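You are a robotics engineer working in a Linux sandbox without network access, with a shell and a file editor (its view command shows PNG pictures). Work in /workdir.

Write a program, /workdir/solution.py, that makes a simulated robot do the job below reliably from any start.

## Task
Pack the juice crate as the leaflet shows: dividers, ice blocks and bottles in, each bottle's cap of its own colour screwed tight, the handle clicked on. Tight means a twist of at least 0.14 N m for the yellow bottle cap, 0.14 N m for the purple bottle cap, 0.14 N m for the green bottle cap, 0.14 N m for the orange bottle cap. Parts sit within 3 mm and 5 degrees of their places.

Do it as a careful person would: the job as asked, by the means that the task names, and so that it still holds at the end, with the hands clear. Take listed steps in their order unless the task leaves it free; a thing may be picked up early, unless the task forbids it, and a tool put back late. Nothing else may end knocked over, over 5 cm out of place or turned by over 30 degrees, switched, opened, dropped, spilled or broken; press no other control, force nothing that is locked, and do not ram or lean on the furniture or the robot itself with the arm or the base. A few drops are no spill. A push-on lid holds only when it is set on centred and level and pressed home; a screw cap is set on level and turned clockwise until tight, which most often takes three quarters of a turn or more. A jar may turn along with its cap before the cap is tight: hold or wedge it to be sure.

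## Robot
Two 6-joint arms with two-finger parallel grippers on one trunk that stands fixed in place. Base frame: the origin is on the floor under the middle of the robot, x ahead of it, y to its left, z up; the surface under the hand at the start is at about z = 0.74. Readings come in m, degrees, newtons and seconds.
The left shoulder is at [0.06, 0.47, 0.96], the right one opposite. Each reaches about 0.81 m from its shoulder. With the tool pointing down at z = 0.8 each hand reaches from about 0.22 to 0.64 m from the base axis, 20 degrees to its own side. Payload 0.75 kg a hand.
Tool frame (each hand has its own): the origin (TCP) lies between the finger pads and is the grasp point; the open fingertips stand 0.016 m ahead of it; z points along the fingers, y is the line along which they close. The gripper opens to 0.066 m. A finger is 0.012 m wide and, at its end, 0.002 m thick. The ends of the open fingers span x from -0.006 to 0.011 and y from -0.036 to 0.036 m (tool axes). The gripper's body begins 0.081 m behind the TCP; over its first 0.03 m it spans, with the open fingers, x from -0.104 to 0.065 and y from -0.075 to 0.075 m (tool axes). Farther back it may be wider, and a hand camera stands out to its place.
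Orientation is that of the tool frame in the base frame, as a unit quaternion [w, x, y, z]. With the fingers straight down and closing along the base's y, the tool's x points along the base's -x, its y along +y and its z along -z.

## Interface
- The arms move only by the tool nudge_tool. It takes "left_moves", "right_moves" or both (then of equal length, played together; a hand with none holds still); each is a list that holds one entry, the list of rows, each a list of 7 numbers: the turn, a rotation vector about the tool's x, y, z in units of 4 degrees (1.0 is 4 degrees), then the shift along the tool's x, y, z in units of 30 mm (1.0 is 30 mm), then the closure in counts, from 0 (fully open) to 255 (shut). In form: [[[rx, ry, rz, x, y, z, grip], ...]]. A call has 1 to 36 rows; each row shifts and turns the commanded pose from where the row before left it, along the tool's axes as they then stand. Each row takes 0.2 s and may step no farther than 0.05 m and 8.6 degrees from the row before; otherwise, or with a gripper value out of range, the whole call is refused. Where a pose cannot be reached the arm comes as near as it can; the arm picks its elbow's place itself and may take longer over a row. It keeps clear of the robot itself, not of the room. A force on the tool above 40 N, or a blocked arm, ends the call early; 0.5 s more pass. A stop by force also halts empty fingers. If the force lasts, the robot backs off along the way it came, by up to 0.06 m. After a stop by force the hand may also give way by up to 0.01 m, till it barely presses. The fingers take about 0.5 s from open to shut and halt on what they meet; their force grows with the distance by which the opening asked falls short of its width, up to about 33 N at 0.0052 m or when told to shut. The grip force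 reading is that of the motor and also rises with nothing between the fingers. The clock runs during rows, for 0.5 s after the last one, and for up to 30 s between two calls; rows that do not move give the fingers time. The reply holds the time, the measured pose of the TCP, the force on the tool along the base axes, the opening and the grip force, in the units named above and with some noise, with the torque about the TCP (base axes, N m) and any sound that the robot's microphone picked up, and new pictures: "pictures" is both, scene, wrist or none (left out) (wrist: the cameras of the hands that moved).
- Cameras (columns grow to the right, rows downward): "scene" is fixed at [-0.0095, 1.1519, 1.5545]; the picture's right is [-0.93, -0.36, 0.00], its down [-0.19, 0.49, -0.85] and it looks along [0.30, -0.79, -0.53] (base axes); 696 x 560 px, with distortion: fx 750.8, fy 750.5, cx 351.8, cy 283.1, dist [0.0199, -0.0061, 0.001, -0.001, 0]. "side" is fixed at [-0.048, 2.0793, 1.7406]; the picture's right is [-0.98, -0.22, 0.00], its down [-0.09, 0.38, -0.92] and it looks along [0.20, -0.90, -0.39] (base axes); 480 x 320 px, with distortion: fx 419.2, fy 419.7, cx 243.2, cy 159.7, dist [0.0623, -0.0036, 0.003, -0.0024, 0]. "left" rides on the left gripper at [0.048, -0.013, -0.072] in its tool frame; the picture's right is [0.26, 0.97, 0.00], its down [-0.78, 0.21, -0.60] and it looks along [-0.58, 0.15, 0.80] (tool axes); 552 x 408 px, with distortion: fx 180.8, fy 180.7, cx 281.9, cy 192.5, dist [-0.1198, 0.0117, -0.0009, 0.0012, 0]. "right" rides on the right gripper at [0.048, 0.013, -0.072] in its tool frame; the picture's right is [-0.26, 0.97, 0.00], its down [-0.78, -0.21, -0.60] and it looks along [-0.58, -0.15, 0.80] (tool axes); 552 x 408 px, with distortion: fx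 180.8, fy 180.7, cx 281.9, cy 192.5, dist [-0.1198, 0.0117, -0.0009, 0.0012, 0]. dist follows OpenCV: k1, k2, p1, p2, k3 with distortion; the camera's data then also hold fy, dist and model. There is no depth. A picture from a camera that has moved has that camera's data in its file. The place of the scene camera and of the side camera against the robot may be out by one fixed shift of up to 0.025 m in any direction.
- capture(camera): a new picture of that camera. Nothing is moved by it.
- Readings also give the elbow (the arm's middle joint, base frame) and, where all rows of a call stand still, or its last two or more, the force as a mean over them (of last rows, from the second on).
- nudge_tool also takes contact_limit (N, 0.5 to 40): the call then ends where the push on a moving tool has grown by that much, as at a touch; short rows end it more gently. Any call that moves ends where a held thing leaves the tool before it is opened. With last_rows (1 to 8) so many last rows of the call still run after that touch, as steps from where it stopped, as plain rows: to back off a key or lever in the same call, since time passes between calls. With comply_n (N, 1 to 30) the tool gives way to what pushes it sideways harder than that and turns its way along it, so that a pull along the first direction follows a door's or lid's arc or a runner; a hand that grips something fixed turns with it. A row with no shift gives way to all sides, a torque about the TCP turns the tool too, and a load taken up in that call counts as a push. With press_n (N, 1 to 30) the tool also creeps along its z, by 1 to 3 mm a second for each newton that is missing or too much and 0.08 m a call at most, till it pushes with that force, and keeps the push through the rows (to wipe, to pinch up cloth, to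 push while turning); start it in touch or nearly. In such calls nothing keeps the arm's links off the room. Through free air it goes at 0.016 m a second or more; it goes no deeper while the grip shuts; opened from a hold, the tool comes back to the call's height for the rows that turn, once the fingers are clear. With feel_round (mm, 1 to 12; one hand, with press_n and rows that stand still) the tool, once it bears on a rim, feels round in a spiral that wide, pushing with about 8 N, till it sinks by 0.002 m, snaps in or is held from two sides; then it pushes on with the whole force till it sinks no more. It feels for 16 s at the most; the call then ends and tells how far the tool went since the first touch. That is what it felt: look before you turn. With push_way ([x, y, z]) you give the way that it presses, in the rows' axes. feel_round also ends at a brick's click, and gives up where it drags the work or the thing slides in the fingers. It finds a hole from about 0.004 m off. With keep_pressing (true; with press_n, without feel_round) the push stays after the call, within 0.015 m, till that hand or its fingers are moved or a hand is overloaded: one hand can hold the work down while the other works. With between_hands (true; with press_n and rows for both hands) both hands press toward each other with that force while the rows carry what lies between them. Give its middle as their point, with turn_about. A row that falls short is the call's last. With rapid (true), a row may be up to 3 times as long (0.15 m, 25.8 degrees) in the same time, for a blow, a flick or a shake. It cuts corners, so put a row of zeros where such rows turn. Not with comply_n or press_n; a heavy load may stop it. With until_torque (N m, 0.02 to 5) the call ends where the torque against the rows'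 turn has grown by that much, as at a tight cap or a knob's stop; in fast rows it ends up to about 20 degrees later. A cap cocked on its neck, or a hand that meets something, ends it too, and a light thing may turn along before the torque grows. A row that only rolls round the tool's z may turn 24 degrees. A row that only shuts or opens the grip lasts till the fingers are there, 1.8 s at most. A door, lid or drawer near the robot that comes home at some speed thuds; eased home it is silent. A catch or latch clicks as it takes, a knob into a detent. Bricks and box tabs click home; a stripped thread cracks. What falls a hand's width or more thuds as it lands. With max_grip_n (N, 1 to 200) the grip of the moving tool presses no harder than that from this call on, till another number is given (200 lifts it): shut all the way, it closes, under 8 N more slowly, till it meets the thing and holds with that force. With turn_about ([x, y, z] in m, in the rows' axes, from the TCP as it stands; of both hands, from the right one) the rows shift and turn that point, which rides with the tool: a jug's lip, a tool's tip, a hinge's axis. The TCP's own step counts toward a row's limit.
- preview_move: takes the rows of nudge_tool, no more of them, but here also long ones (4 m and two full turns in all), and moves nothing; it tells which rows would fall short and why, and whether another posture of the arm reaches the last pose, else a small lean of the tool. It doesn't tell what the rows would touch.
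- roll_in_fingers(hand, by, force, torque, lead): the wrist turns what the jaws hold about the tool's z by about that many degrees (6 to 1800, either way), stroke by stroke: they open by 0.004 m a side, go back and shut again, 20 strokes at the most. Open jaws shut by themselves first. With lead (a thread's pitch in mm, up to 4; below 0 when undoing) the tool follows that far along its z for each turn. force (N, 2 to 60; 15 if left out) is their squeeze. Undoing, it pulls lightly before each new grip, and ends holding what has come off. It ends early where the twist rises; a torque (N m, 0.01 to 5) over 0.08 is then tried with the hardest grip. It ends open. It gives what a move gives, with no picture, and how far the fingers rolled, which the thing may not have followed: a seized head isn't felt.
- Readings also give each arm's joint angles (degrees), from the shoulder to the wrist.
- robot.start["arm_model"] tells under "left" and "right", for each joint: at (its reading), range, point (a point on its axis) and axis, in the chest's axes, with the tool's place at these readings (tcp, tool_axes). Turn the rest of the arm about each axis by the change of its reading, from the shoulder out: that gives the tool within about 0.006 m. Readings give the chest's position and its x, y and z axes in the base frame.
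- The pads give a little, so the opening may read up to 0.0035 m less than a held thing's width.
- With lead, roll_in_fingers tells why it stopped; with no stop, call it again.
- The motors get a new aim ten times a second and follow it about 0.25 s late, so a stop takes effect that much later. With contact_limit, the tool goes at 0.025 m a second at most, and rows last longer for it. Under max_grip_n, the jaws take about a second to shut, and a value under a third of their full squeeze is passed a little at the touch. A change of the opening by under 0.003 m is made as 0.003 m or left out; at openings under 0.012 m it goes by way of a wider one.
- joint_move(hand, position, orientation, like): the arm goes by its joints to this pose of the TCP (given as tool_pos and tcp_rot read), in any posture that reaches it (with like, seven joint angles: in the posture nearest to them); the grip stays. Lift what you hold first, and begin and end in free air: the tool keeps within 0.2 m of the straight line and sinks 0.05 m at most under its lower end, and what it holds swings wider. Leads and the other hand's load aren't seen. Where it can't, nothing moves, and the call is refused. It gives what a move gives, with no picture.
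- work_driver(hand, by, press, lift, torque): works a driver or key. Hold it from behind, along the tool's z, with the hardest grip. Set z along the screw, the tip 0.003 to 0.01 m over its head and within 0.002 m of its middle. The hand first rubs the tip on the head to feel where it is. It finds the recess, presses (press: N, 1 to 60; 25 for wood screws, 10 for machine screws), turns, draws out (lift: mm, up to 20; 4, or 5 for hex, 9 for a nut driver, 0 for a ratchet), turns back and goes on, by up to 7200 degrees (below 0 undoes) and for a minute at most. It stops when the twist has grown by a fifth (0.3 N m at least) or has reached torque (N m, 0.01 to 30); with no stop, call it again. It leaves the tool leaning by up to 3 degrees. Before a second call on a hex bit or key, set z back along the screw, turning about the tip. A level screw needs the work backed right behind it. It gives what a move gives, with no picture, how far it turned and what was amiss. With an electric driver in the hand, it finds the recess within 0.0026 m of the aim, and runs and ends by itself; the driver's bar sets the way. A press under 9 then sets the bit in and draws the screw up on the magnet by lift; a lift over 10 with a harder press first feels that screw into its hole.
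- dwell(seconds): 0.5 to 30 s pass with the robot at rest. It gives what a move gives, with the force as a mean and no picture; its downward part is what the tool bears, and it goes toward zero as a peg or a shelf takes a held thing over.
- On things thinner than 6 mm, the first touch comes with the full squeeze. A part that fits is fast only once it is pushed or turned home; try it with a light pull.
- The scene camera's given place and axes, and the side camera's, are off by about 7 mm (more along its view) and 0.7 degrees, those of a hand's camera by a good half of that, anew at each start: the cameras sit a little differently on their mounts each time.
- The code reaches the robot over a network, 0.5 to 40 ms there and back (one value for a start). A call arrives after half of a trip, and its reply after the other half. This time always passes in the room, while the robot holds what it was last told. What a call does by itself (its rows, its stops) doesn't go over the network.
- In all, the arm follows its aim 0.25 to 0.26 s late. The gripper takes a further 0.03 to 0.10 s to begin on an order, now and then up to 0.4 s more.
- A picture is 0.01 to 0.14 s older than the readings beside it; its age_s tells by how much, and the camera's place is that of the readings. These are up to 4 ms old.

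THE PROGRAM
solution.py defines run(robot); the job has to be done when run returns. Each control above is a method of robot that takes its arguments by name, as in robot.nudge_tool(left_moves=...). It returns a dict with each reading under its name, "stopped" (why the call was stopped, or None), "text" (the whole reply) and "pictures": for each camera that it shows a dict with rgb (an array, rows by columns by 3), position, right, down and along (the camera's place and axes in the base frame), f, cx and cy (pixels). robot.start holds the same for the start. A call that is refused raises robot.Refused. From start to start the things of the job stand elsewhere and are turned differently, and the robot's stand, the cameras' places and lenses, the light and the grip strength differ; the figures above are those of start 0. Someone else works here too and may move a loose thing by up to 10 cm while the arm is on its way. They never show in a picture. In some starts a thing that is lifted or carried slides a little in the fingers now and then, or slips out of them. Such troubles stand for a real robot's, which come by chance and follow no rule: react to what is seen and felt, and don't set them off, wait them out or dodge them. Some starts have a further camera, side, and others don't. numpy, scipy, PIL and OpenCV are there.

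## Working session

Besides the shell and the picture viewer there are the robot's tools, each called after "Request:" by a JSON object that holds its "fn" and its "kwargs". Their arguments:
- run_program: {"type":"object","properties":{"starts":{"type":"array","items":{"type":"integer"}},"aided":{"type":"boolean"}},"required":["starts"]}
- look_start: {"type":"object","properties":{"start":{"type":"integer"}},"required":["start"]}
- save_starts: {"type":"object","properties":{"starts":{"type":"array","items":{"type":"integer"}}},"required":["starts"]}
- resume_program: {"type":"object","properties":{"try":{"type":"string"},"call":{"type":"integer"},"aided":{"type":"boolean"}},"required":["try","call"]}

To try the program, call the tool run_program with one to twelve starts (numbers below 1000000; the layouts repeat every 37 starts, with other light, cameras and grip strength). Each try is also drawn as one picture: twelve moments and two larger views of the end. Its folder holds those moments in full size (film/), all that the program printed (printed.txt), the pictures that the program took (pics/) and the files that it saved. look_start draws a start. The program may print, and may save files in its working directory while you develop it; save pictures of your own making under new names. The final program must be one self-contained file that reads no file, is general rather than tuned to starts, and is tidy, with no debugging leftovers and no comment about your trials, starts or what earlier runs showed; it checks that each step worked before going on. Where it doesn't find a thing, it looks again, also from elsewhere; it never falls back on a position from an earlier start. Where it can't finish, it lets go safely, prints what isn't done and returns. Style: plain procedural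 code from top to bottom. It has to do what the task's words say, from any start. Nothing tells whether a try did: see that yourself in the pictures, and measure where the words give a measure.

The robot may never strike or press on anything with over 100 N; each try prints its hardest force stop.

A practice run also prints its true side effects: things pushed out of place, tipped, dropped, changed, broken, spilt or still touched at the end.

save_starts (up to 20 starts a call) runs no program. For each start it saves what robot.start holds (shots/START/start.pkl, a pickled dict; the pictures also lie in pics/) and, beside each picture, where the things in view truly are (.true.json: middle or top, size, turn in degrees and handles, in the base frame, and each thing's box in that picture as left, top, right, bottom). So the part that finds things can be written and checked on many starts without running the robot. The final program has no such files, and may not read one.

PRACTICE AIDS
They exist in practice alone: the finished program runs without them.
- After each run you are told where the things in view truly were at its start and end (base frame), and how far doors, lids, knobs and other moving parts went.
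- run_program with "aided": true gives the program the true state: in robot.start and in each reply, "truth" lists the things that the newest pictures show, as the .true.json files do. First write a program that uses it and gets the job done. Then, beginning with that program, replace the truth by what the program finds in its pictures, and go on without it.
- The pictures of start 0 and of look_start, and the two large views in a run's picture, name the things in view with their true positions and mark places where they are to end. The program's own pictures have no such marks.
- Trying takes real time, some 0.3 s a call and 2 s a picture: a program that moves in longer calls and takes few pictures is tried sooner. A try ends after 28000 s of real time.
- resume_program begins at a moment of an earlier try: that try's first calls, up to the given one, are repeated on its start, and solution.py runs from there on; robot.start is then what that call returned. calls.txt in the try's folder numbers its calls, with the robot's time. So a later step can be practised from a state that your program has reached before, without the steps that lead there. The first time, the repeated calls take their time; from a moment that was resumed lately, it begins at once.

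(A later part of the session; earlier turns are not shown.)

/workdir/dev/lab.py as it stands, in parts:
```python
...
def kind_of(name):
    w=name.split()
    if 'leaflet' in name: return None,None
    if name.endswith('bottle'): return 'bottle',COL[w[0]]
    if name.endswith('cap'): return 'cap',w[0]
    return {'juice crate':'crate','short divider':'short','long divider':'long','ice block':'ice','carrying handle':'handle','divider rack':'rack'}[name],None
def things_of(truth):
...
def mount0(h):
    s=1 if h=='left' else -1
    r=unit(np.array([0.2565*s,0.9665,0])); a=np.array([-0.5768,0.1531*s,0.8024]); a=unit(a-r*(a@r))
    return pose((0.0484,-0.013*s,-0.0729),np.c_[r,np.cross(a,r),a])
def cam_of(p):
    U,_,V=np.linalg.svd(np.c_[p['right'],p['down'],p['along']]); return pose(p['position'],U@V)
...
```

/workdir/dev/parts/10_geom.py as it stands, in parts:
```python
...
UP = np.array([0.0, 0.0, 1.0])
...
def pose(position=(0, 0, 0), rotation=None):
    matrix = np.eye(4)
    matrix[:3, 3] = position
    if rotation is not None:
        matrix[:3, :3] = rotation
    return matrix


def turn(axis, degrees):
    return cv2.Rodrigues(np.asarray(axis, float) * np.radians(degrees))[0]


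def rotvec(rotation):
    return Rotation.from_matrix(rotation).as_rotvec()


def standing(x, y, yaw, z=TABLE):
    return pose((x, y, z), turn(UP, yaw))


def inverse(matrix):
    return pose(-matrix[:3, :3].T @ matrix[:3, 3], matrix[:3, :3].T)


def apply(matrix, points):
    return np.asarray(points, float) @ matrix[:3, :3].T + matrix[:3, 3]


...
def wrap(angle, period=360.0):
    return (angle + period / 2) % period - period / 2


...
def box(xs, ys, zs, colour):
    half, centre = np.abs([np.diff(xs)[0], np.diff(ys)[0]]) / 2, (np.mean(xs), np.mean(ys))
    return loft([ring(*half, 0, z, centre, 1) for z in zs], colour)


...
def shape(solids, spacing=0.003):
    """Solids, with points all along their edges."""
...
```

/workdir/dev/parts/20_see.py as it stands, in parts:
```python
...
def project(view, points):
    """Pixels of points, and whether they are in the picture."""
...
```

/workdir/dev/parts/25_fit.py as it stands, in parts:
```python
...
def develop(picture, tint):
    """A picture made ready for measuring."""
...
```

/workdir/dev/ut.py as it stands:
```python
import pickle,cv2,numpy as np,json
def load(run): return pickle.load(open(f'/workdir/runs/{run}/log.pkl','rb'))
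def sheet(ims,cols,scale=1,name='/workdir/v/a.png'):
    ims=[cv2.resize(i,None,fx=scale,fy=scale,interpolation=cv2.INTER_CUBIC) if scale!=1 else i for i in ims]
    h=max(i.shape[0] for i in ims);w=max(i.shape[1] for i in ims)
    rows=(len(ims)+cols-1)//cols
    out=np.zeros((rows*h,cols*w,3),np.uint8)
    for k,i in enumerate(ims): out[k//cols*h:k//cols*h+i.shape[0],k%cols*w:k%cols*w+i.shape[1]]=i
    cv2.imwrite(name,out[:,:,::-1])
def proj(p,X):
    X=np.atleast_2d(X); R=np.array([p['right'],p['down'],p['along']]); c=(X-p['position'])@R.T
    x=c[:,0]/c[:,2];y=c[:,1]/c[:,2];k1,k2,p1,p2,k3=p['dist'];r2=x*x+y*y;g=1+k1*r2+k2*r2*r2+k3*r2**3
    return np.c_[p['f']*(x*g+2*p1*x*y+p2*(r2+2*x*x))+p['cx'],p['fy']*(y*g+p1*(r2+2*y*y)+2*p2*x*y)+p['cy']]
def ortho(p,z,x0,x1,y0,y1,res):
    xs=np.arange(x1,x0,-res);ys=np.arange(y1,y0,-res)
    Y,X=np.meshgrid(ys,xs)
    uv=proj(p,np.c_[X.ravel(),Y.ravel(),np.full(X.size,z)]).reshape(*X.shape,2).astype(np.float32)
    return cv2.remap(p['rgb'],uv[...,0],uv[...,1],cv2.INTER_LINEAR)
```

View /workdir/v/a.png

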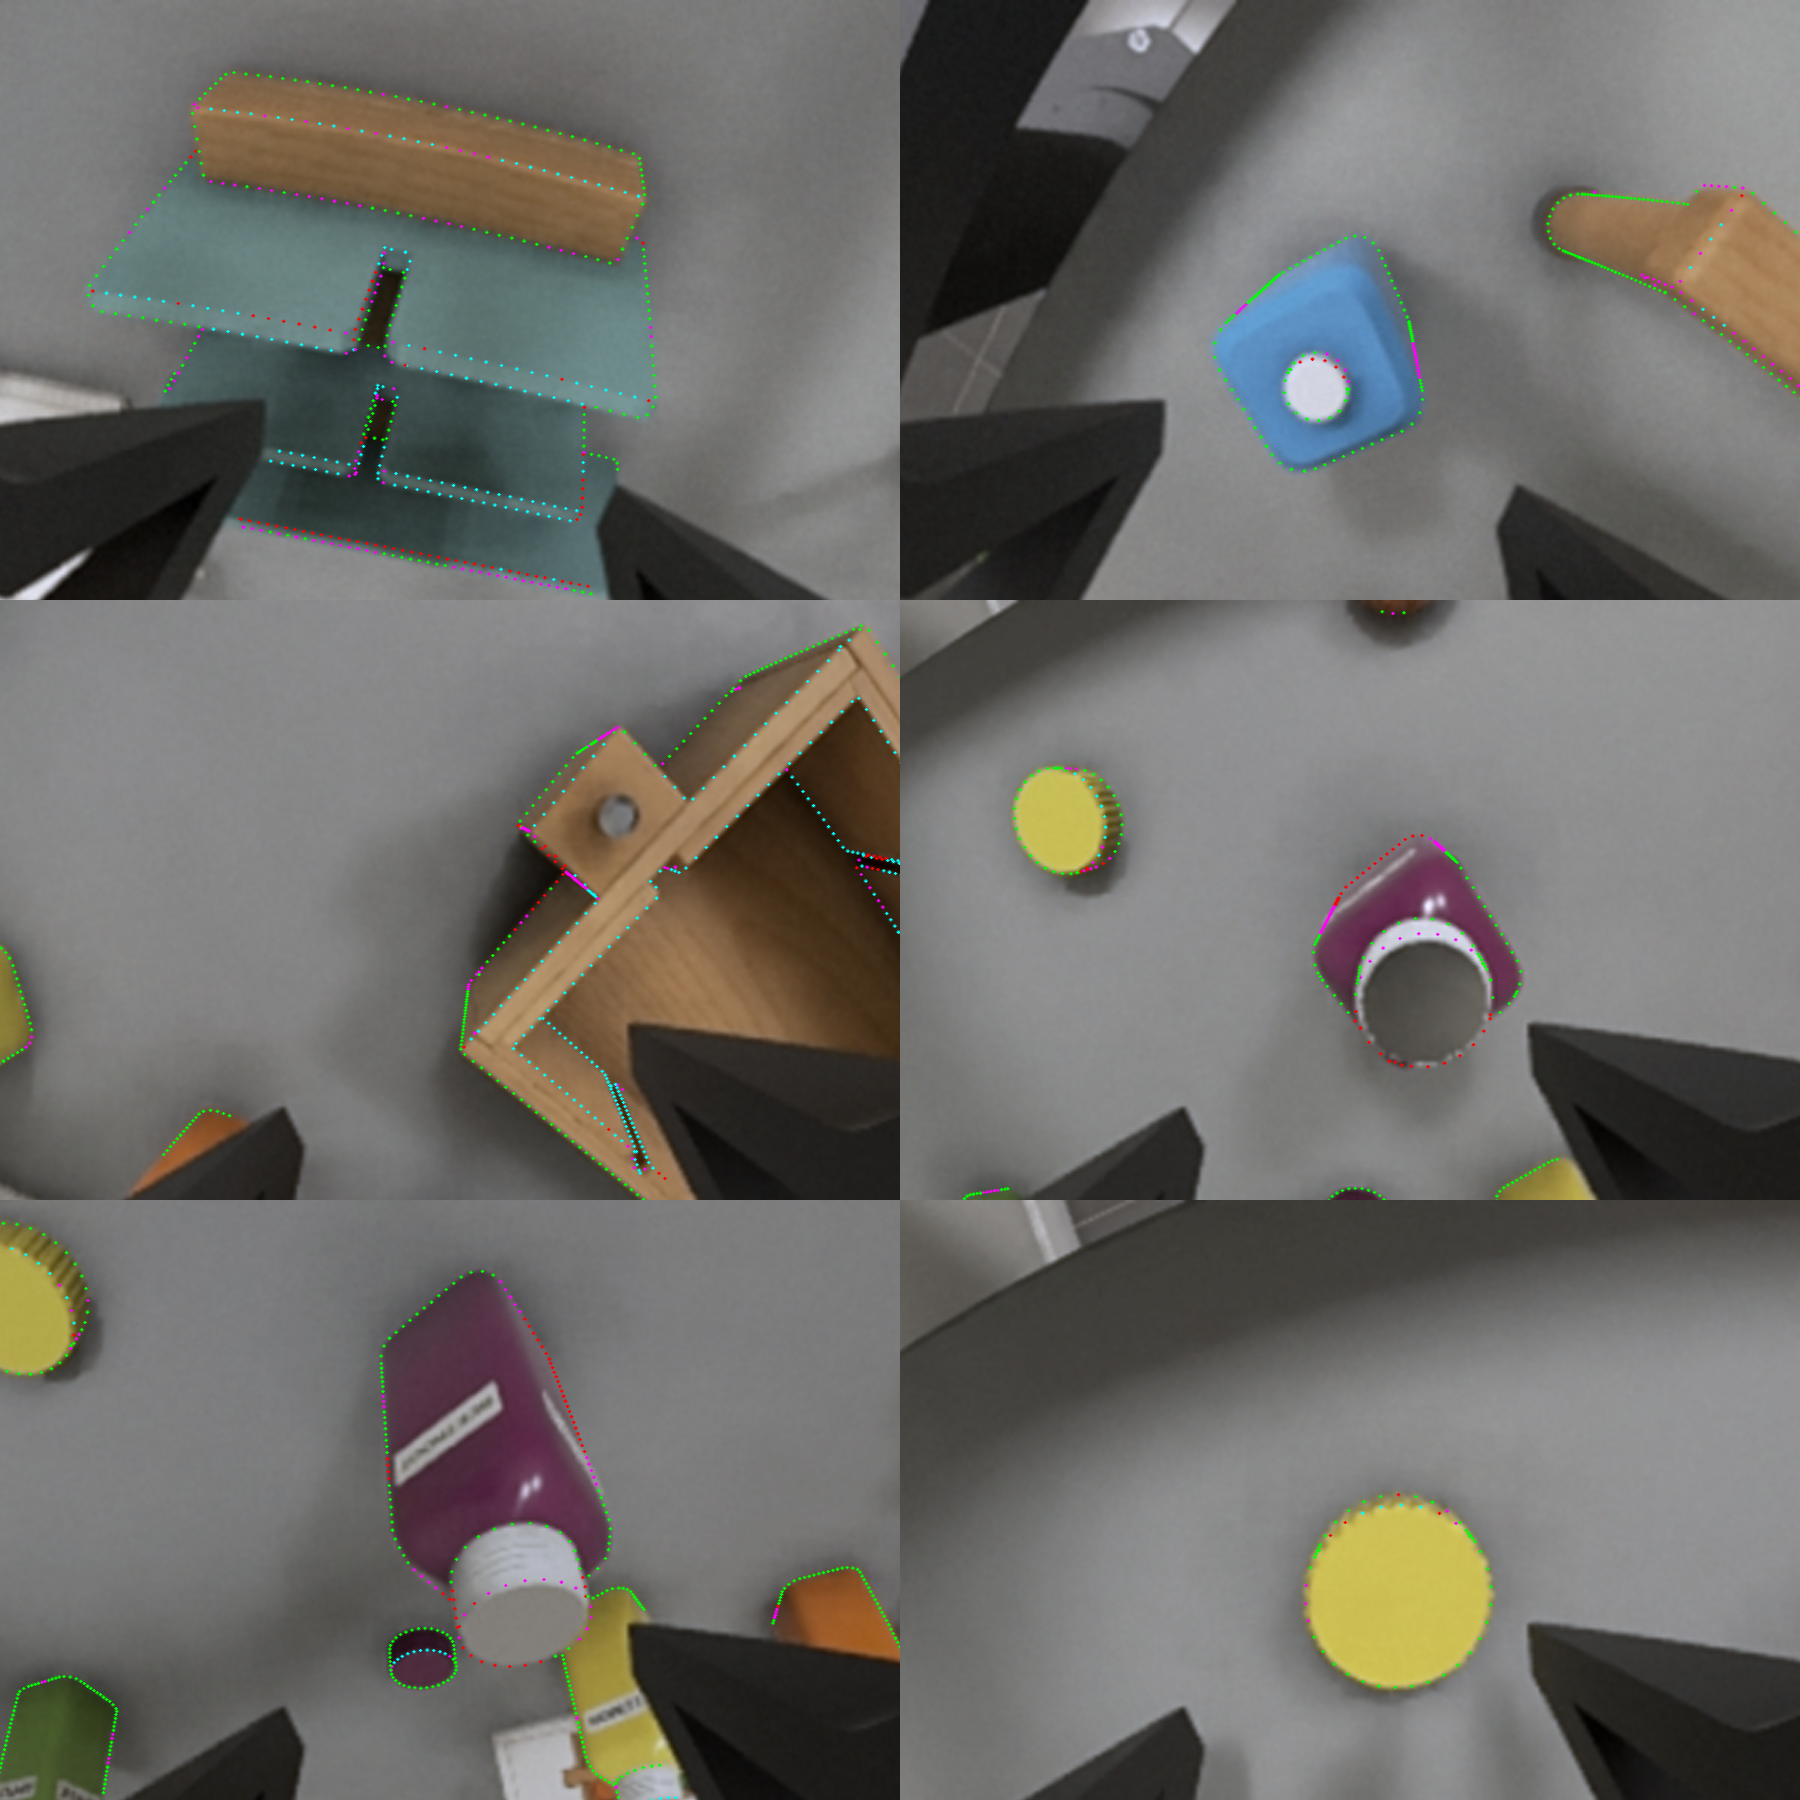

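```bash
cd /workdir/dev; cp dim.pkl dim_old.pkl; python - <<'E'
import pickle
D=pickle.load(open('dim2.pkl','rb'))
D['crate'].update(L=93.2,W=64.6,H=66,floor=8,liner=4,pitch=28.5,ptop=66,pw=13.8,pout=115.3)
D['short'].update(L=58,T=2.55,H=58,slot=3.1);D['long'].update(L=86.6,T=2.55,H=58,slot=3.1,pitch=28.5)
D['rack'].update(L=50.1,W=62.3,H=21.5)
D['handle'].update(L=114,W=10.2,top=128,under=111,leg=104,lr=9.8,fh=16)
pickle.dump(D,open('dim.pkl','wb'))
E
cat > t3.py <<'E'
from lab import *
SG=dict(left=-1,right=1)
def chain(h,q):
    s=SG[h];Z=UP;Y=(0,1,0)
    f=[pose((0.06,-0.47*s,0.96),turn(Z,s*q[0]))]
    for p,a,ang in(((0,0,0),Y,q[1]),((0.06,0,0.3),Y,q[2]),((0,0,0.3),Z,s*q[3]),((0,0,0),Y,q[4]),((0,0,0),Z,s*q[5])):
        f.append(f[-1]@pose(p,turn(a,ang)))
    return f+[f[-1]@pose((0,0,0.1997))]
AX=[2,1,1,2,1,2]
if __name__=='__main__':
  L=load('003_start15');tools=dict(pickle.load(open('tools15b.pkl','rb')))
  E=[]
  for t,r in L[1:]:
    h=r['hand'];q=np.delete(r[h+'_joint angles'],2);T=chain(h,q)[-1]
    E.append(np.r_[(T[:3,3]-r[h+'_tool_pos'])*1e3,T[:3,:3].T@(T[:3,3]-r[h+'_tool_pos'])*1e3])
  print('fk',np.mean(E,0),np.std(E,0))
  for h in('left','right'):
    A=[];b=[];I=[]
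    for i,T in tools.items():
        r=L[i][1]
        if r['hand']!=h: continue
        read=cam_of(r['pictures'][h])@inverse(mount0(h));q=np.delete(r[h+'_joint angles'],2);f=chain(h,q)
        e=np.r_[np.degrees(rotvec(T[:3,:3]@read[:3,:3].T)),(T[:3,3]-read[:3,3])*1e3]
        J=np.array([np.r_[f[k][:3,AX[k]],np.cross(f[k][:3,AX[k]],read[:3,3]-f[k][:3,3])*np.pi/180*1e3] for k in range(6)]).T
        tq=np.zeros(6)
        masses=[(0.8,1,(0.02,0,0.2)),(0.7,2,(0,0,0.15)),(0.9,5,(-0.01,0,0.1))]
        for m,k,c in masses:
            for j in range(k+1): tq[j]+=np.cross(apply(f[k],c)-f[j][:3,3],[0,0,-9.81*m])@f[j][:3,AX[j]]
        R=read[:3,:3];Z=np.zeros((3,3))
        base=np.block([[np.eye(3),Z],[np.cross(np.eye(3),read[:3,3]-f[0][:3,3]).T*np.pi/180*1e3,np.eye(3)]])
        A.append(dict(J=J,G=(J*tq)[:,1:5],T=np.block([[R,Z],[Z,R]]),W=np.eye(6),B=base,S=(J*np.tanh(tq/0.1))[:,3:5]));b.append(e);I.append((i,q,tq))
    b=np.array(b);w=np.array([3,3,3,1,1,1.])
    for keys in('W','WT','J','JT','JG','JGT','JGTB','JGTW','JGTS','JGTSB'):
        X=np.array([np.hstack([a[k] for k in keys]) for a in A]);n=X.shape[2]
        Xw=(X*w[None,:,None]).reshape(-1,n);x=np.linalg.solve(Xw.T@Xw+np.eye(n)*0.02,Xw.T@(b*w).ravel())
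        res=b-X@x;print(h,keys,np.std(res,0),x if len(keys)<5 else '')
    for (i,q,tq),e,bb in zip(I,res,b): print(i,q.round(),bb,e)
E
python t3.py
```

```text
fk [ 0.24 -0.02 -0.16 -0.18 -0.04  0.16] [0.23 0.31 0.33 0.31 0.29 0.31]
left W [0.53 0.73 0.51 2.67 2.34 2.18] [-2.21  0.26 -0.37 -0.74  1.26  3.58]
left WT [0.3  0.44 0.45 2.83 1.79 2.24] [-2.37  0.47  2.82 -0.55  0.76 -0.41  0.12  0.13  3.28  0.12  0.16 -4.16]
left J [0.26 0.23 0.13 1.45 2.04 2.15] [ 1.   -0.68  0.51 -2.49 -0.34  2.26]
left JT [0.24 0.22 0.11 1.49 1.46 1.84] [ 0.99 -0.32  0.51 -2.47 -0.64  1.99  0.16 -0.08  0.28  0.98 -0.49 -3.37]
left JG [0.31 0.27 0.2  1.33 1.65 1.6 ] [ 1.01 -1.61  2.51 -2.6  -0.35  2.28  0.12 -0.57  1.61  0.45]
left JGT [0.24 0.19 0.13 1.33 1.52 1.62] [ 1.   -1.18  2.16 -2.51 -0.5   1.58  0.1  -0.48  0.78 -0.03  0.16 -0.08  0.68  0.83 -0.27 -1.99]
left JGTB [0.22 0.23 0.11 1.11 1.03 1.56] [ 0.4  -0.26  1.64 -2.54 -0.27  0.24  0.05 -0.64 -0.2  -0.2   0.16  0.11  1.83  0.67 -0.66 -2.25  0.08  0.01  0.4  -3.27  3.74 -0.81]
left JGTW [0.23 0.24 0.1  0.98 0.91 1.59] [ 0.84 -0.84  2.11 -2.63 -0.34  0.39  0.09 -0.8  -0.71 -0.12  0.14  0.11  1.3   0.8  -0.68 -2.66  0.4   0.41 -0.47 -4.08  4.22 -4.32]
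left JGTS [0.27 0.22 0.12 1.25 1.48 1.63] [ 0.99 -1.2   2.29 -2.52 -0.51  1.72  0.1  -0.52  1.37 -0.54  0.16 -0.05  0.53  0.96 -0.24 -1.93 -0.21  0.14]
left JGTSB [0.23 0.24 0.11 1.07 0.99 1.57] 
41 [29. 48. 47.  0. 85. 29.] [-2.53  0.72 -1.2  -0.56 -0.    2.81] [ 0.11  0.05 -0.15  0.67 -0.74  0.09]
42 [ 28.  52.  41.   0.  88. -17.] [-2.73  0.75 -1.2  -0.26  1.01  2.36] [-0.13 -0.01 -0.04  1.43 -0.32 -0.32]
43 [30. 50. 46.  0. 85. 75.] [-2.52  0.73 -0.93  0.29 -0.49  2.53] [ 0.14  0.13  0.08  0.92 -0.99  0.14]
44 [ 31.  51.  42.   0.  88. 121.] [-2.23  0.76 -1.19  0.09 -0.15  2.52] [ 0.34  0.29 -0.03  0.18 -0.99  0.2 ]
45 [ 37.  31.  93. -30.  36.  59.] [-1.09  1.1   0.02 -1.2   3.47  0.75] [ 0.05  0.24 -0.1   0.72 -0.74  0.42]
46 [28. 29. 97.  3. 25. -4.] [-1.26  0.1   0.2   1.91  5.39  2.65] [ 0.08  0.2  -0.26  1.01  0.14 -0.7 ]
47 [ 18.  36.  84.  34.  46. -72.] [-1.93 -0.61  0.31  3.98  5.32  4.73] [-0.14  0.18 -0.06  0.91 -0.3  -0.81]
49 [16.  7. 99.  1. 74. 15.] [-2.46  0.28 -0.67 -0.2  -0.22  6.48] [ 0.24  0.36 -0.12  0.49  0.87  1.95]
50 [ 15.   9.  96.   1.  75. -45.] [-2.24 -0.27 -0.44 -2.93 -0.04  5.71] [ 0.35 -0.24  0.11 -2.04  0.19  1.26]
51 [ 15.  10.  94.   1.  75. -75.] [-2.34  0.22 -0.52 -0.77  0.86  5.76] [ 0.17  0.28  0.05 -0.11  0.63  1.44]
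52 [  -4.   10.  101.   27.   72. -103.] [-2.1  -1.25  0.05  3.15  5.65  8.01] [-0.02  0.37  0.13  0.71  1.93  1.49]
53 [  -0.   23.   83.   22.   88. -124.] [-2.81 -1.21 -0.32  2.97  3.28  6.17] [-0.15  0.12  0.03  1.01  0.3   1.04]
54 [ 17.   6. 101.   1.  74.  47.] [-3.35 -0.35 -0.63 -1.38  1.27 -0.86] [-0.67 -0.21 -0.06 -0.96  2.57 -5.36]
55 [ 42.   3. 118.   0.  59.  42.] [-2.12  0.73  0.12 -5.01 -1.51  2.95] [ 0.01 -0.28  0.13 -1.84 -0.28 -0.19]
56 [ 42.   5. 116.   0.  59. -18.] [-2.13  0.78  0.16 -4.5  -0.93  2.22] [-0.13 -0.37  0.11 -1.06 -0.47 -0.88]
57 [ 43.   5. 115.   0.  59. -47.] [-2.02  0.82  0.06 -4.54 -0.7   2.8 ] [-0.1  -0.33 -0.02 -1.29 -0.65 -0.25]
58 [ 44.   6. 115.   0.  60. -95.] [-1.72  1.12 -0.04 -3.57 -0.83  3.33] [ 0.09  0.05 -0.12 -0.81 -1.08  0.46]
right W [0.56 0.81 0.59 1.57 1.08 1.3 ] [-2.3   0.27 -1.34  0.49 -4.45  0.7 ]
right WT [0.33 0.68 0.56 1.32 0.85 1.28] [-2.42 -0.    1.4   0.95 -4.82  3.74 -0.02  0.28  2.82  0.75  0.97  3.05]
right J [0.15 0.12 0.1  0.54 1.07 0.69] [ 0.36  0.43 -0.89 -2.21  2.08  2.63]
right JT [0.17 0.09 0.08 0.44 0.94 0.77] [ 0.35  0.53 -0.84 -2.24  1.89  1.33 -0.07  0.15  1.31  0.21  0.17 -1.1 ]
right JG [0.17 0.09 0.16 0.47 0.94 0.47] [ 0.37  0.76 -0.92 -2.22  2.09  2.63 -0.04 -0.02  0.83  0.6 ]
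right JGT [0.17 0.09 0.08 0.48 0.84 0.35] [ 0.36  1.23 -1.01 -2.28  1.88  1.17 -0.07  0.02  0.16  0.14 -0.12  0.04  1.5   0.1   0.2  -2.22]
right JGTB [0.07 0.08 0.08 0.34 0.34 0.36] [ 0.41 -0.18  0.1  -2.27  1.66  1.41 -0.02 -0.08  0.13  0.15 -0.06  0.03  1.7   0.37  0.38 -1.09 -0.34  0.47  0.41  4.79 -1.28  0.93]
right JGTW [0.11 0.06 0.08 0.37 0.38 0.42] [ 0.87  0.31  0.1  -2.32  1.46  1.29 -0.02 -0.07  0.35  0.32 -0.04 -0.03  1.7   0.35  0.32 -0.47 -0.08  0.24 -0.2   4.5  -1.84  1.3 ]
right JGTS [0.17 0.09 0.09 0.48 0.81 0.35] [ 0.36  1.26 -1.01 -2.28  1.86  1.22 -0.07  0.03 -0.61 -0.03 -0.12 -0.03  1.45 -0.14  0.21 -2.39  0.21  0.08]
right JGTSB [0.08 0.07 0.08 0.34 0.32 0.36] 
63 [48. 39. 62. -0. 81.  3.] [-2.7  -0.48 -1.85  1.1  -4.91  1.09] [-0.01 -0.    0.01  0.11  0.28 -0.22]
64 [48. 43. 61. -0. 77.  3.] [-2.63 -0.37 -1.73  0.77 -4.76  1.  ] [ 0.    0.02  0.02  0.16  0.29 -0.17]
65 [ 48.  42.  57.  -0.  83. -42.] [-2.8  -0.5  -2.01  0.74 -5.2   1.34] [-0.03 -0.   -0.08 -0.3   0.28  0.01]
66 [ 49.  45.  56.  -0.  78. -42.] [-2.68 -0.5  -1.87  0.96 -5.12  1.11] [-0.01 -0.07 -0.03  0.24  0.34 -0.03]
67 [ 48.  45.  50.  -0.  86. -87.] [-2.86 -0.54 -2.13  1.17 -5.49  1.59] [-0.09  0.01 -0.04 -0.18  0.11  0.36]
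68 [ 50.  46.  54.  -0.  80. -86.] [-2.82 -0.48 -1.91  1.38 -5.36  1.36] [-0.14  0.02 -0.03  0.24  0.25  0.25]
69 [51. 39. 62. -0. 81. 95.] [-2.59 -0.67 -1.83  1.69 -4.45  1.34] [-0.02 -0.04  0.06  0.04  0.25  0.13]
70 [49. 39. 67. -0. 74. 94.] [-2.55 -0.49 -1.63  1.44 -3.99  1.59] [-0.02 -0.04  0.04  0.2   0.6   0.56]
71 [ 54.  21. 102. -17.  36.  36.] [-1.39 -0.01 -1.19  1.01 -3.29 -0.74] [-0.03 -0.06  0.02  0.34 -0.   -0.67]
72 [ 44.  20. 102.  11.  34. -24.] [-1.68  1.07 -0.49 -2.47 -3.51 -2.84] [ 0.09 -0.14 -0.04 -0.07 -0.49 -0.53]
73 [ 37.  27.  90.  26.  50. -67.] [-2.13  1.52 -0.41 -3.55 -4.11 -2.74] [ 0.21 -0.1  -0.16 -0.13 -0.41  0.02]
75 [ 27.   4. 115.   0.  62.  26.] [-2.65  0.65 -1.18  0.41 -5.13  1.46] [-0.01 -0.06  0.   -0.35  0.    0.45]
76 [ 27.   5. 113.   0.  62. -23.] [-2.57  0.82 -1.22  0.22 -5.74  1.4 ] [ 0.11  0.11 -0.02 -0.39 -0.23  0.41]
77 [ 29.   6. 112.   0.  62. -71.] [-2.69  0.64 -1.19  0.35 -6.25  1.41] [ 0.04  0.01 -0.01 -0.57 -0.35  0.48]
78 [ 28.   3. 117.   0.  61.  78.] [-2.54  0.54 -1.11  0.75 -5.35  0.77] [ 0.08 -0.05  0.08 -0.62 -0.25 -0.23]
79 [ 42. -11. 141. -38.  34.  72.] [-1.06 -0.41 -1.34  3.93 -3.99  1.95] [ 0.1   0.03 -0.1  -0.09 -0.35  0.13]
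80 [23. 34. 69.  0. 77. 23.] [-2.77  0.7  -1.88 -0.05 -3.21  0.37] [-0.    0.   -0.09  0.08  0.18 -0.72]
81 [ 30.  16. 106. -25.  35.  48.] [-1.35  0.39 -1.42  2.09 -1.49  0.14] [-0.06  0.16 -0.1   0.85  0.27 -0.24]
83 [  8.  -3. 144.   1.  39.   8.] [-1.85  1.71 -0.36 -0.9  -4.18  1.26] [ 0.02  0.06  0.16  0.14 -0.28  0.09]
84 [  8.   6. 144.   1.  30.   7.] [-1.61  1.84 -0.11 -1.18 -3.53  1.08] [-0.03  0.13  0.19  0.39 -0.52 -0.04]
```

```bash
cd /workdir/dev; cat > t4.py <<'E'
from t3 import *
def ik(h,T,like):
    s=SG[h];w=T[:3,3]-0.1997*T[:3,2]-[0.06,-0.47*s,0.96];az=np.arctan2(w[1],w[0]);d=np.linalg.norm(w);a=np.hypot(.3,.06);b=.3;o=np.arctan2(.06,.3)
    bend=np.arccos(np.clip((d*d-a*a-b*b)/(2*a*b),-1,1));q2=np.arccos(w[2]/d)-np.arctan2(b*np.sin(bend),a+b*np.cos(bend))-o;q3=bend+o
    M=(turn(UP,np.degrees(az))@turn((0,1,0),np.degrees(q2+q3))).T@T[:3,:3]
    q=np.degrees([s*az,q2,q3,s*np.arctan2(M[1,2],M[0,2]),np.arccos(M[2,2]),s*np.arctan2(M[2,1],-M[2,0])])
    return q
if __name__=='__main__':
  L=load('003_start15');last={}
  for i,(t,r) in enumerate(L[1:89],1):
    h=r['hand'];w,x,y,z=r[h+'_tcp_rot'];T=pose(r[h+'_tool_pos'],Rotation.from_quat([x,y,z,w]).as_matrix())
    qr=ik(h,T,None);qc=ik(h,pose(r['cmd_p'],r['cmd_R']),None)
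    d=qc-last.get(h,qc);last[h]=qc
    if i<46 or 60<i<72: print(i,t,'dcmd',np.clip(d,-9,9),'lag',wrap(qc-qr),'F',r[h+'_force'],np.round(r[h+'_torque'],2))
E
python t4.py
```

```text
1 a dcmd [0. 0. 0. 0. 0. 0.] lag [-0.21  0.28  0.76  0.05 -0.56  0.01] F [0.2, -0.2, 0.3] [ 0.08  0.02 -0.03]
2 zero dcmd [0. 0. 0. 0. 0. 0.] lag [-0.19  0.24  0.77  0.05 -0.53  0.02] F [0.5, 0.0, 0.7] [0.04 0.03 0.02]
3 zero dcmd [0. 0. 0. 0. 0. 0.] lag [-0.18  0.25  0.72  0.05 -0.49  0.03] F [0.1, 0.1, 0.8] [0.08 0.02 0.02]
4 +0 dcmd [-0.09  0.12 -0.2   0.    0.08 -0.09] lag [-0.25  0.26  0.34  0.13 -0.21 -0.06] F [0.0, 1.1, -0.5] [ 0.04 -0.01 -0.01]
5 +0 dcmd [-0.09  0.12 -0.2   0.    0.08 -0.09] lag [-0.26  0.3   0.27  0.2  -0.27 -0.09] F [-0.8, 0.4, 0.7] [ 0.   -0.01  0.  ]
6 +0 dcmd [-0.09  0.12 -0.2   0.    0.08 -0.09] lag [-0.11  0.31  0.08  0.11 -0.16  0.09] F [-0.8, 1.3, 0.6] [ 0.   -0.04  0.01]
7 +0 dcmd [-0.09  0.12 -0.21  0.    0.08 -0.09] lag [-0.19  0.34 -0.17  0.18 -0.03 -0.01] F [-1.9, 2.9, -0.8] [-0.02 -0.08  0.  ]
8 +0 dcmd [-0.09  0.12 -0.21  0.    0.08 -0.09] lag [-0.21  0.2   0.01  0.17 -0.22 -0.02] F [-1.8, 3.3, -1.0] [-0.04 -0.05 -0.03]
9 +0 dcmd [-0.09  0.13 -0.21  0.    0.08 -0.09] lag [-0.26  0.3  -0.21  0.17 -0.11 -0.07] F [-1.7, 3.2, -0.2] [-0.03 -0.07 -0.04]
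10 -0 dcmd [ 0.09 -0.13  0.21  0.   -0.08  0.09] lag [-0.17  0.16  0.06  0.17 -0.23  0.02] F [-2.2, 2.0, -1.3] [ 0.01 -0.01 -0.03]
11 -0 dcmd [ 0.09 -0.12  0.21  0.   -0.08  0.09] lag [-0.07  0.03  0.26  0.17 -0.31  0.11] F [-0.2, -0.3, -0.5] [ 0.02 -0.03 -0.03]
12 -0 dcmd [ 0.09 -0.12  0.21  0.   -0.08  0.09] lag [ 0.02 -0.12  0.5   0.17 -0.39  0.21] F [1.7, -0.8, 0.7] [ 0.05  0.04 -0.04]
13 -0 dcmd [ 0.09 -0.12  0.2   0.   -0.08  0.09] lag [ 0.12 -0.27  0.61  0.17 -0.35  0.31] F [0.9, -0.9, 0.5] [0.03 0.02 0.  ]
14 -0 dcmd [ 0.09 -0.12  0.2   0.   -0.08  0.09] lag [ 0.16 -0.38  0.77  0.17 -0.4   0.35] F [1.1, -1.4, 1.3] [ 0.03  0.   -0.01]
15 -0 dcmd [ 0.09 -0.12  0.2   0.   -0.08  0.09] lag [ 0.14 -0.48  0.83  0.08 -0.44  0.35] F [1.8, -2.5, 0.4] [ 0.05 -0.02 -0.01]
16 +1 dcmd [-0.08 -0.15  0.25  0.   -0.1  -0.08] lag [ 0.05 -0.63  0.83  0.13 -0.53  0.25] F [2.8, -2.1, 0.7] [ 0.08  0.04 -0.03]
17 +1 dcmd [-0.08 -0.15  0.25  0.   -0.1  -0.08] lag [-0.03 -0.78  0.79  0.12 -0.51  0.17] F [2.3, -2.1, 1.2] [ 0.07  0.01 -0.04]
18 +1 dcmd [-0.08 -0.15  0.25  0.   -0.1  -0.08] lag [-0.11 -0.91  0.97  0.12 -0.56  0.09] F [2.4, -2.8, 0.6] [ 0.07  0.03 -0.01]
19 +1 dcmd [-0.08 -0.15  0.25  0.   -0.1  -0.08] lag [-0.16 -1.05  0.82  0.01 -0.5   0.07] F [3.4, -3.8, -0.6] [0.09 0.03 0.02]
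20 +1 dcmd [-0.08 -0.15  0.24  0.   -0.1  -0.08] lag [-0.21 -1.16  0.8   0.08 -0.46 -0.01] F [2.6, -3.8, -1.0] [0.04 0.03 0.03]
21 +1 dcmd [-0.08 -0.15  0.24  0.   -0.09 -0.08] lag [-0.3  -1.25  0.78  0.16 -0.44 -0.11] F [1.7, -3.5, -0.2] [0.04 0.03 0.03]
22 -1 dcmd [ 0.08  0.15 -0.24  0.    0.09  0.08] lag [-0.14 -1.1   0.54  0.16 -0.35  0.04] F [2.4, -4.0, 0.2] [0.04 0.   0.01]
23 -1 dcmd [ 0.08  0.15 -0.24  0.    0.1   0.08] lag [-0.07 -0.95  0.3   0.16 -0.27  0.12] F [0.9, -1.6, -0.2] [0.02 0.02 0.  ]
24 -1 dcmd [ 0.08  0.15 -0.25  0.    0.1   0.08] lag [ 0.04 -0.73 -0.03  0.09 -0.06  0.24] F [0.4, -1.3, -0.5] [-0.02 -0.02 -0.02]
25 -1 dcmd [ 0.08  0.15 -0.25  0.    0.1   0.08] lag [ 0.12 -0.58 -0.27  0.09  0.02  0.32] F [-0.3, 0.4, -1.4] [-0.03 -0.03 -0.01]
26 -1 dcmd [ 0.08  0.15 -0.25  0.    0.1   0.08] lag [ 0.13 -0.38 -0.54  0.08  0.09  0.22] F [-1.0, 1.7, -1.3] [-0.05 -0.06 -0.03]
27 -1 dcmd [ 0.08  0.15 -0.25  0.    0.1   0.08] lag [ 0.25 -0.31 -0.29  0.01 -0.14  0.48] F [-0.2, 2.3, -1.7] [-0.01 -0.05 -0.02]
28 +2 dcmd [ 0.   -0.05 -0.11  0.    0.16  0.  ] lag [ 0.16 -0.33 -0.24  0.02 -0.01  0.27] F [-1.7, 1.9, -1.6] [-0.02 -0.04 -0.02]
29 +2 dcmd [ 0.   -0.05 -0.11  0.    0.16 -0.  ] lag [ 0.16 -0.41 -0.2   0.01 -0.12  0.28] F [-0.4, 2.3, -1.5] [-0.1  -0.06  0.  ]
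30 +2 dcmd [ 0.   -0.05 -0.11  0.    0.16  0.  ] lag [ 0.16 -0.46 -0.3   0.01  0.02  0.28] F [-1.2, 1.7, -0.9] [-0.05 -0.05  0.  ]
31 +2 dcmd [ 0.   -0.05 -0.11  0.    0.16  0.  ] lag [ 0.13 -0.49 -0.35  0.08  0.01  0.22] F [-0.5, 1.6, -2.1] [-0.07 -0.05 -0.04]
32 +2 dcmd [ 0.   -0.05 -0.11  0.    0.16  0.  ] lag [ 0.12 -0.52 -0.36  0.07 -0.1   0.22] F [-1.0, 0.7, -2.3] [-0.05 -0.06 -0.02]
33 +2 dcmd [ 0.   -0.05 -0.11  0.    0.16  0.  ] lag [ 0.13 -0.54 -0.28  0.08 -0.    0.23] F [-1.5, 1.4, -1.2] [-0.03 -0.06 -0.03]
34 -2 dcmd [ 0.    0.05  0.11  0.   -0.16  0.  ] lag [ 0.13 -0.49 -0.12  0.08 -0.21  0.33] F [-0.9, 0.8, -0.8] [ 0.01 -0.01  0.  ]
35 -2 dcmd [ 0.    0.05  0.11  0.   -0.16  0.  ] lag [ 0.12 -0.45  0.04  0.08 -0.41  0.33] F [0.0, -0.6, -0.3] [ 0.06  0.01 -0.01]
36 -2 dcmd [ 0.    0.05  0.11  0.   -0.16  0.  ] lag [ 0.14 -0.4   0.18  0.01 -0.51  0.37] F [0.0, -0.5, -0.4] [ 0.04  0.05 -0.03]
37 -2 dcmd [ 0.    0.05  0.11  0.   -0.16  0.  ] lag [ 0.14 -0.34  0.3   0.03 -0.53  0.37] F [0.2, 0.1, 0.6] [ 0.06  0.   -0.08]
38 -2 dcmd [ 0.    0.05  0.11  0.   -0.16  0.  ] lag [ 0.13 -0.26  0.36  0.06 -0.34  0.34] F [0.7, -0.3, 0.1] [ 0.06  0.06 -0.03]
39 -2 dcmd [ 0.    0.05  0.11  0.   -0.16 -0.  ] lag [ 0.11 -0.27  0.55  0.06 -0.53  0.33] F [0.2, -0.5, 0.9] [ 0.06  0.04 -0.02]
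40 a dcmd [-8.98 -9.    9.    0.    6.86 -8.98] lag [ 0.01 -0.97  0.44 -0.07  0.28  0.02] F [3.0, -2.2, 0.4] [-0.02 -0.1   0.03]
41 rack dcmd [-9.    9.   -9.    0.    3.63 -9.  ] lag [ 0.01 -0.08  0.25 -0.27 -0.41  0.03] F [-4.7, 1.9, -0.2] [ 0.01 -0.04 -0.02]
42 rack dcmd [-0.8   3.13 -5.93  0.    2.8  -9.  ] lag [-0.23 -0.31  0.64 -0.38 -0.64 -0.04] F [-2.5, 1.1, 0.7] [0.07 0.03 0.03]
43 rack dcmd [ 2.03 -3.34  6.32  0.   -2.98  9.  ] lag [ 0.09 -1.96  1.39 -0.43 -0.76  0.11] F [6.1, -4.2, -1.0] [0.03 0.09 0.01]
44 rack dcmd [ 0.9   2.77 -5.23  0.    2.46  9.  ] lag [ 0.21 -0.34  0.83 -0.44 -0.61  0.56] F [-6.2, 2.1, -0.7] [ 0.   -0.07 -0.02]
45 rack dcmd [ 5.96 -9.    9.   -9.   -9.   -9.  ] lag [-0.02 -1.14  0.55 -0.91 -0.23  0.14] F [3.2, -1.7, -2.1] [0.   0.06 0.05]
61 crate dcmd [ 2.6   9.   -9.    0.   -4.36  2.6 ] lag [ 0.08  0.31 -0.39  0.14 -0.26  0.06] F [-3.3, -2.4, -0.4] [-0.01  0.03 -0.02]
62 crate dcmd [-1.23  4.78  0.73  0.   -5.51 -1.23] lag [-0.11  0.26  0.38  0.1  -0.4  -0.25] F [-0.9, -0.4, -0.2] [ 0.01  0.04 -0.03]
63 crate dcmd [-0.15 -3.64 -2.74  0.    6.38 -9.  ] lag [-0.15 -1.66  0.05  0.28 -0.18 -0.38] F [0.4, 0.1, -1.8] [ 0.08 -0.05 -0.05]
64 crate dcmd [-0.09  5.93 -1.5   0.   -4.44 -0.09] lag [-0.14  0.37 -0.37  0.27 -0.51 -0.17] F [-3.9, -2.7, 0.1] [-0.09  0.01  0.02]
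65 crate dcmd [-0.49 -2.85 -4.03  0.    6.88 -9.  ] lag [-0.09 -1.76 -0.03  0.13 -0.28 -0.27] F [-1.0, 0.1, -2.6] [ 0.03 -0.07 -0.03]
66 crate dcmd [ 1.06  4.98  0.06  0.   -5.04  1.06] lag [-0.1   0.19  0.28  0.24 -0.37  0.01] F [-1.4, -1.5, 0.7] [-0.04  0.03  0.01]
67 crate dcmd [-0.52 -1.51 -6.37  0.    7.88 -9.  ] lag [-0.21 -1.34  0.69  0.13 -0.77 -0.3 ] F [-1.2, -1.8, -0.3] [ 0.06 -0.05  0.01]
68 crate dcmd [ 1.56  2.13  5.21  0.   -7.34  1.56] lag [ 0.09 -0.2   1.59  0.19 -1.22  0.03] F [0.8, 0.6, 0.0] [-0.04  0.04 -0.04]
69 crate dcmd [ 1.2  -8.46  6.23  0.    2.23  9.  ] lag [ 0.15 -1.36  0.26  0.12 -0.07  0.32] F [3.2, 3.6, -0.2] [-0.03  0.05  0.01]
70 crate dcmd [-1.63  2.24  5.29  0.   -7.53 -1.63] lag [-0.    0.41  0.41  0.11 -0.42 -0.06] F [0.1, 0.7, -0.4] [-0.01  0.08  0.01]
71 crate dcmd [ 4.61 -9.    9.   -9.   -9.   -9.  ] lag [-0.09 -1.25  0.49  0.34 -0.4  -0.59] F [1.5, 3.1, -1.6] [-0.02  0.05 -0.03]
```

```bash
cd /workdir/dev; cat > t5.py <<'E'
from lab import *
import glob
ims=[]
TR={}
for k in range(20):
    T={}
    for f in sorted(glob.glob(f'/workdir/shots/{k}/pics/*.true.json')):
        d=json.load(open(f)); d=d if isinstance(d,list) else d.get('things') or list(d.values())[0]
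        for t in d: T[(t['name'],tuple(t['centre']))]=t
    TR[k]=list(T.values())
    im=np.full((330,660,3),235,np.uint8)
    P=lambda p:(int((0.66-p[1])*500),int((0.84-p[0])*500))
    for s in(-1,1): cv2.circle(im,P((0.06,s*0.47)),int(0.57*500),(150,150,150),1)
    for t in TR[k]:
        kd,c=kind_of(t['name']); col=dict(yellow=(220,200,0),green=(0,160,0),purple=(140,0,140),orange=(255,120,0)).get(c,dict(ice=(0,100,255),short=(0,150,150),long=(0,150,150)).get(kd,(120,80,30) if kd else (0,0,0)))
        sz=np.array(t['size'][:2])/2; c4=apply(standing(*t['centre'][:2],t['yaw']),np.c_[np.array([[1,1],[1,-1],[-1,-1],[-1,1]])*sz,np.zeros(4)])
        if kd=='cap': cv2.circle(im,P(t['centre']),10,col,-1)
        else: cv2.polylines(im,[np.array([P(p) for p in c4])],True,col,2)
        if not kd: print(k,t['centre'],t['size'],t['yaw'],[x['yaw'] for x in TR[k] if x['name']=='juice crate'],len(TR[k]))
    cv2.putText(im,str(k),(5,25),0,0.9,(0,0,0),2); cv2.rectangle(im,(0,0),(659,329),(0,0,0),1); ims.append(im)
pickle.dump(TR,open('truths.pkl','wb'))
sheet(ims,4,0.7)
E
python t5.py
```

```text
(no output)
```

View /workdir/v/a.png

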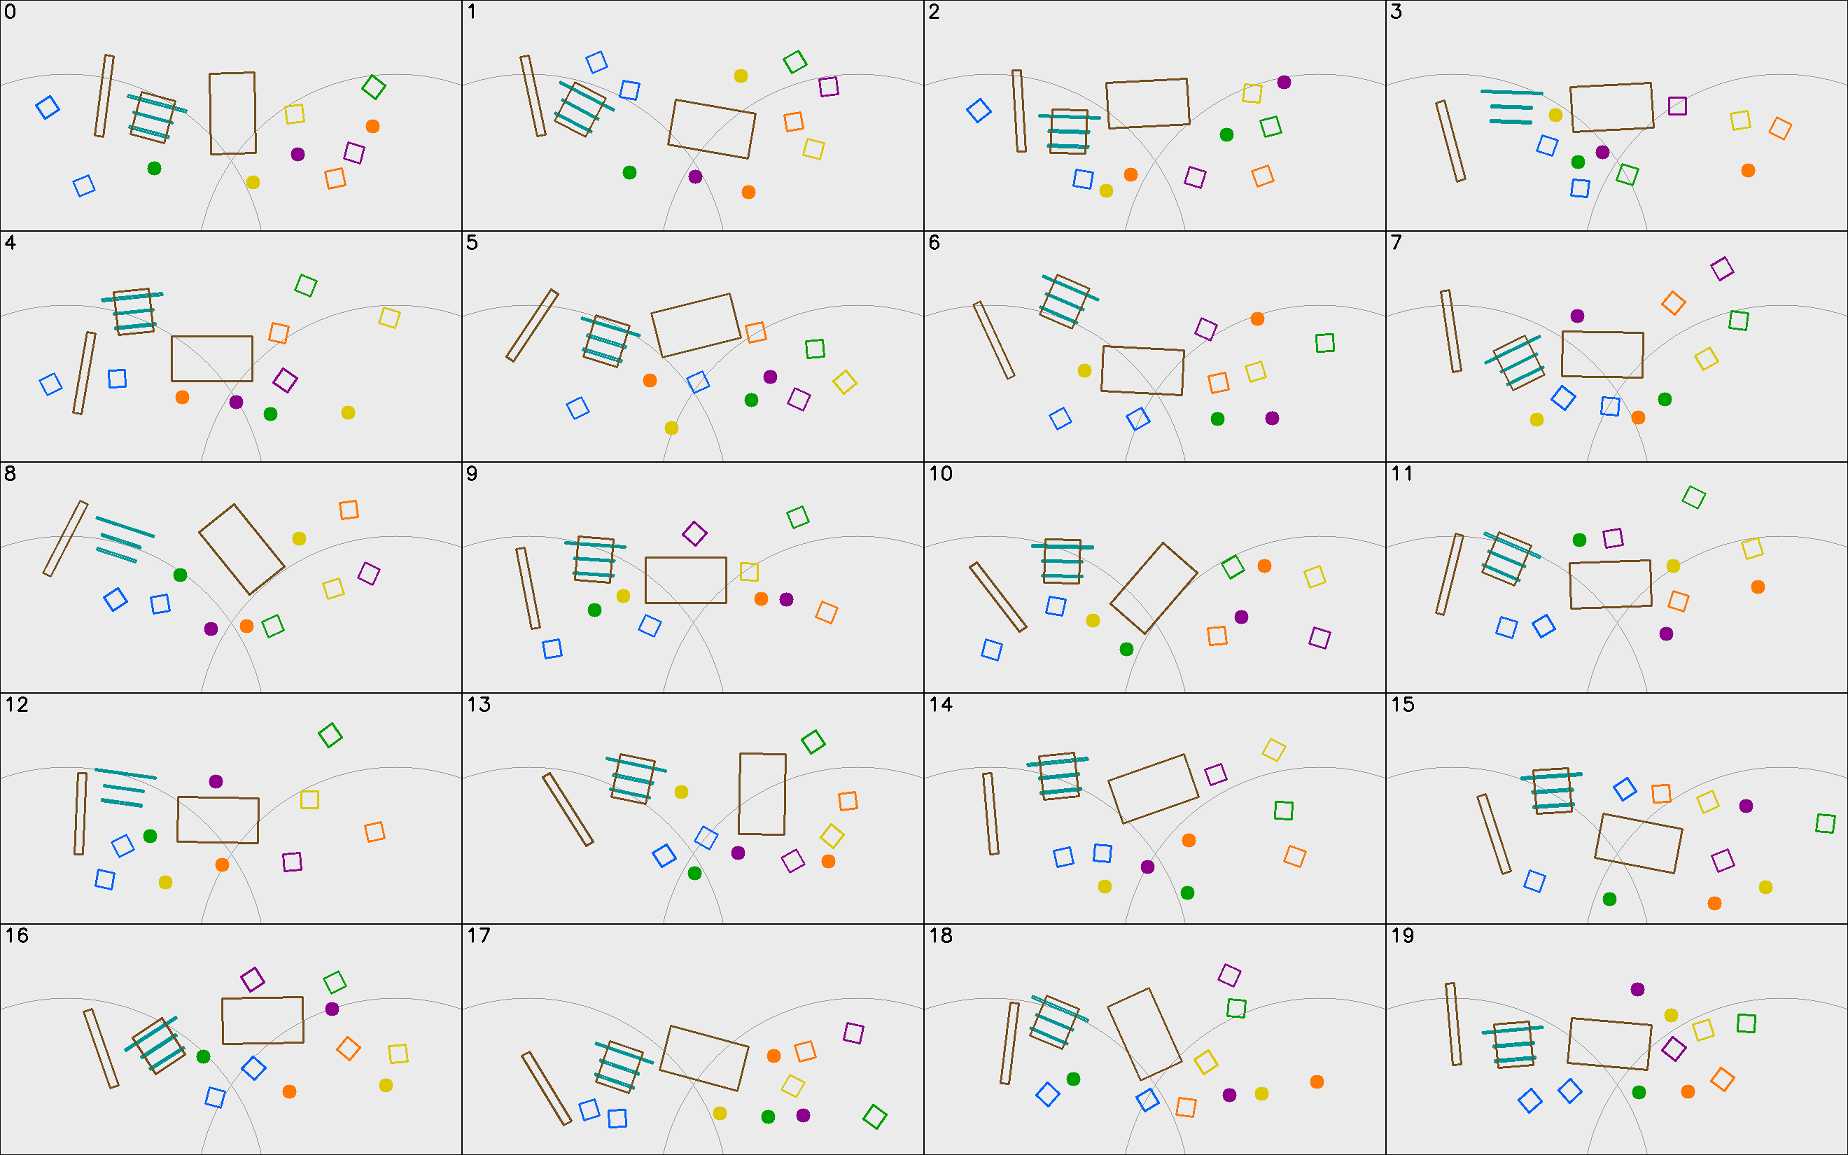

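```bash
cd /workdir/dev; cat > t6.py <<'E'
from lab import *
L=load('004_start0')
BOX=[((-.03,.03),(-.075,.075),(-.11,-.07)),((.03,.065),(-.035,.035),(-.11,-.07)),((-.104,-.03),(-.03,.03),(-.15,-.081)),((-.04,.04),(-.04,.04),(-.24,-.11))]
ims=[]
for t,r in L:
    if t!='hand': continue
    p=r['pictures']['right'];v=develop(p,np.ones(3));v['camera']=cam_of(p)
    w,x,y,z=r['left_tcp_rot'];T=pose(r['left_tool_pos'],Rotation.from_quat([x,y,z,w]).as_matrix())
    im=cv2.resize(np.clip((p['rgb']/255)**0.5*255,0,255).astype(np.uint8),None,fx=2,fy=2,interpolation=cv2.INTER_CUBIC)
    for b in BOX:
        s=shape([box(*(np.array(b)*1e3),'a')],0.004);px,i=project(v,apply(T,s['points']))
        for q in px[i]: cv2.circle(im,tuple(int(a) for a in q*2),1,(255,0,0),-1)
    ims.append(im[:600,150:900])
sheet(ims[:4],2)
E
python t6.py
```

```text
(no output)
```

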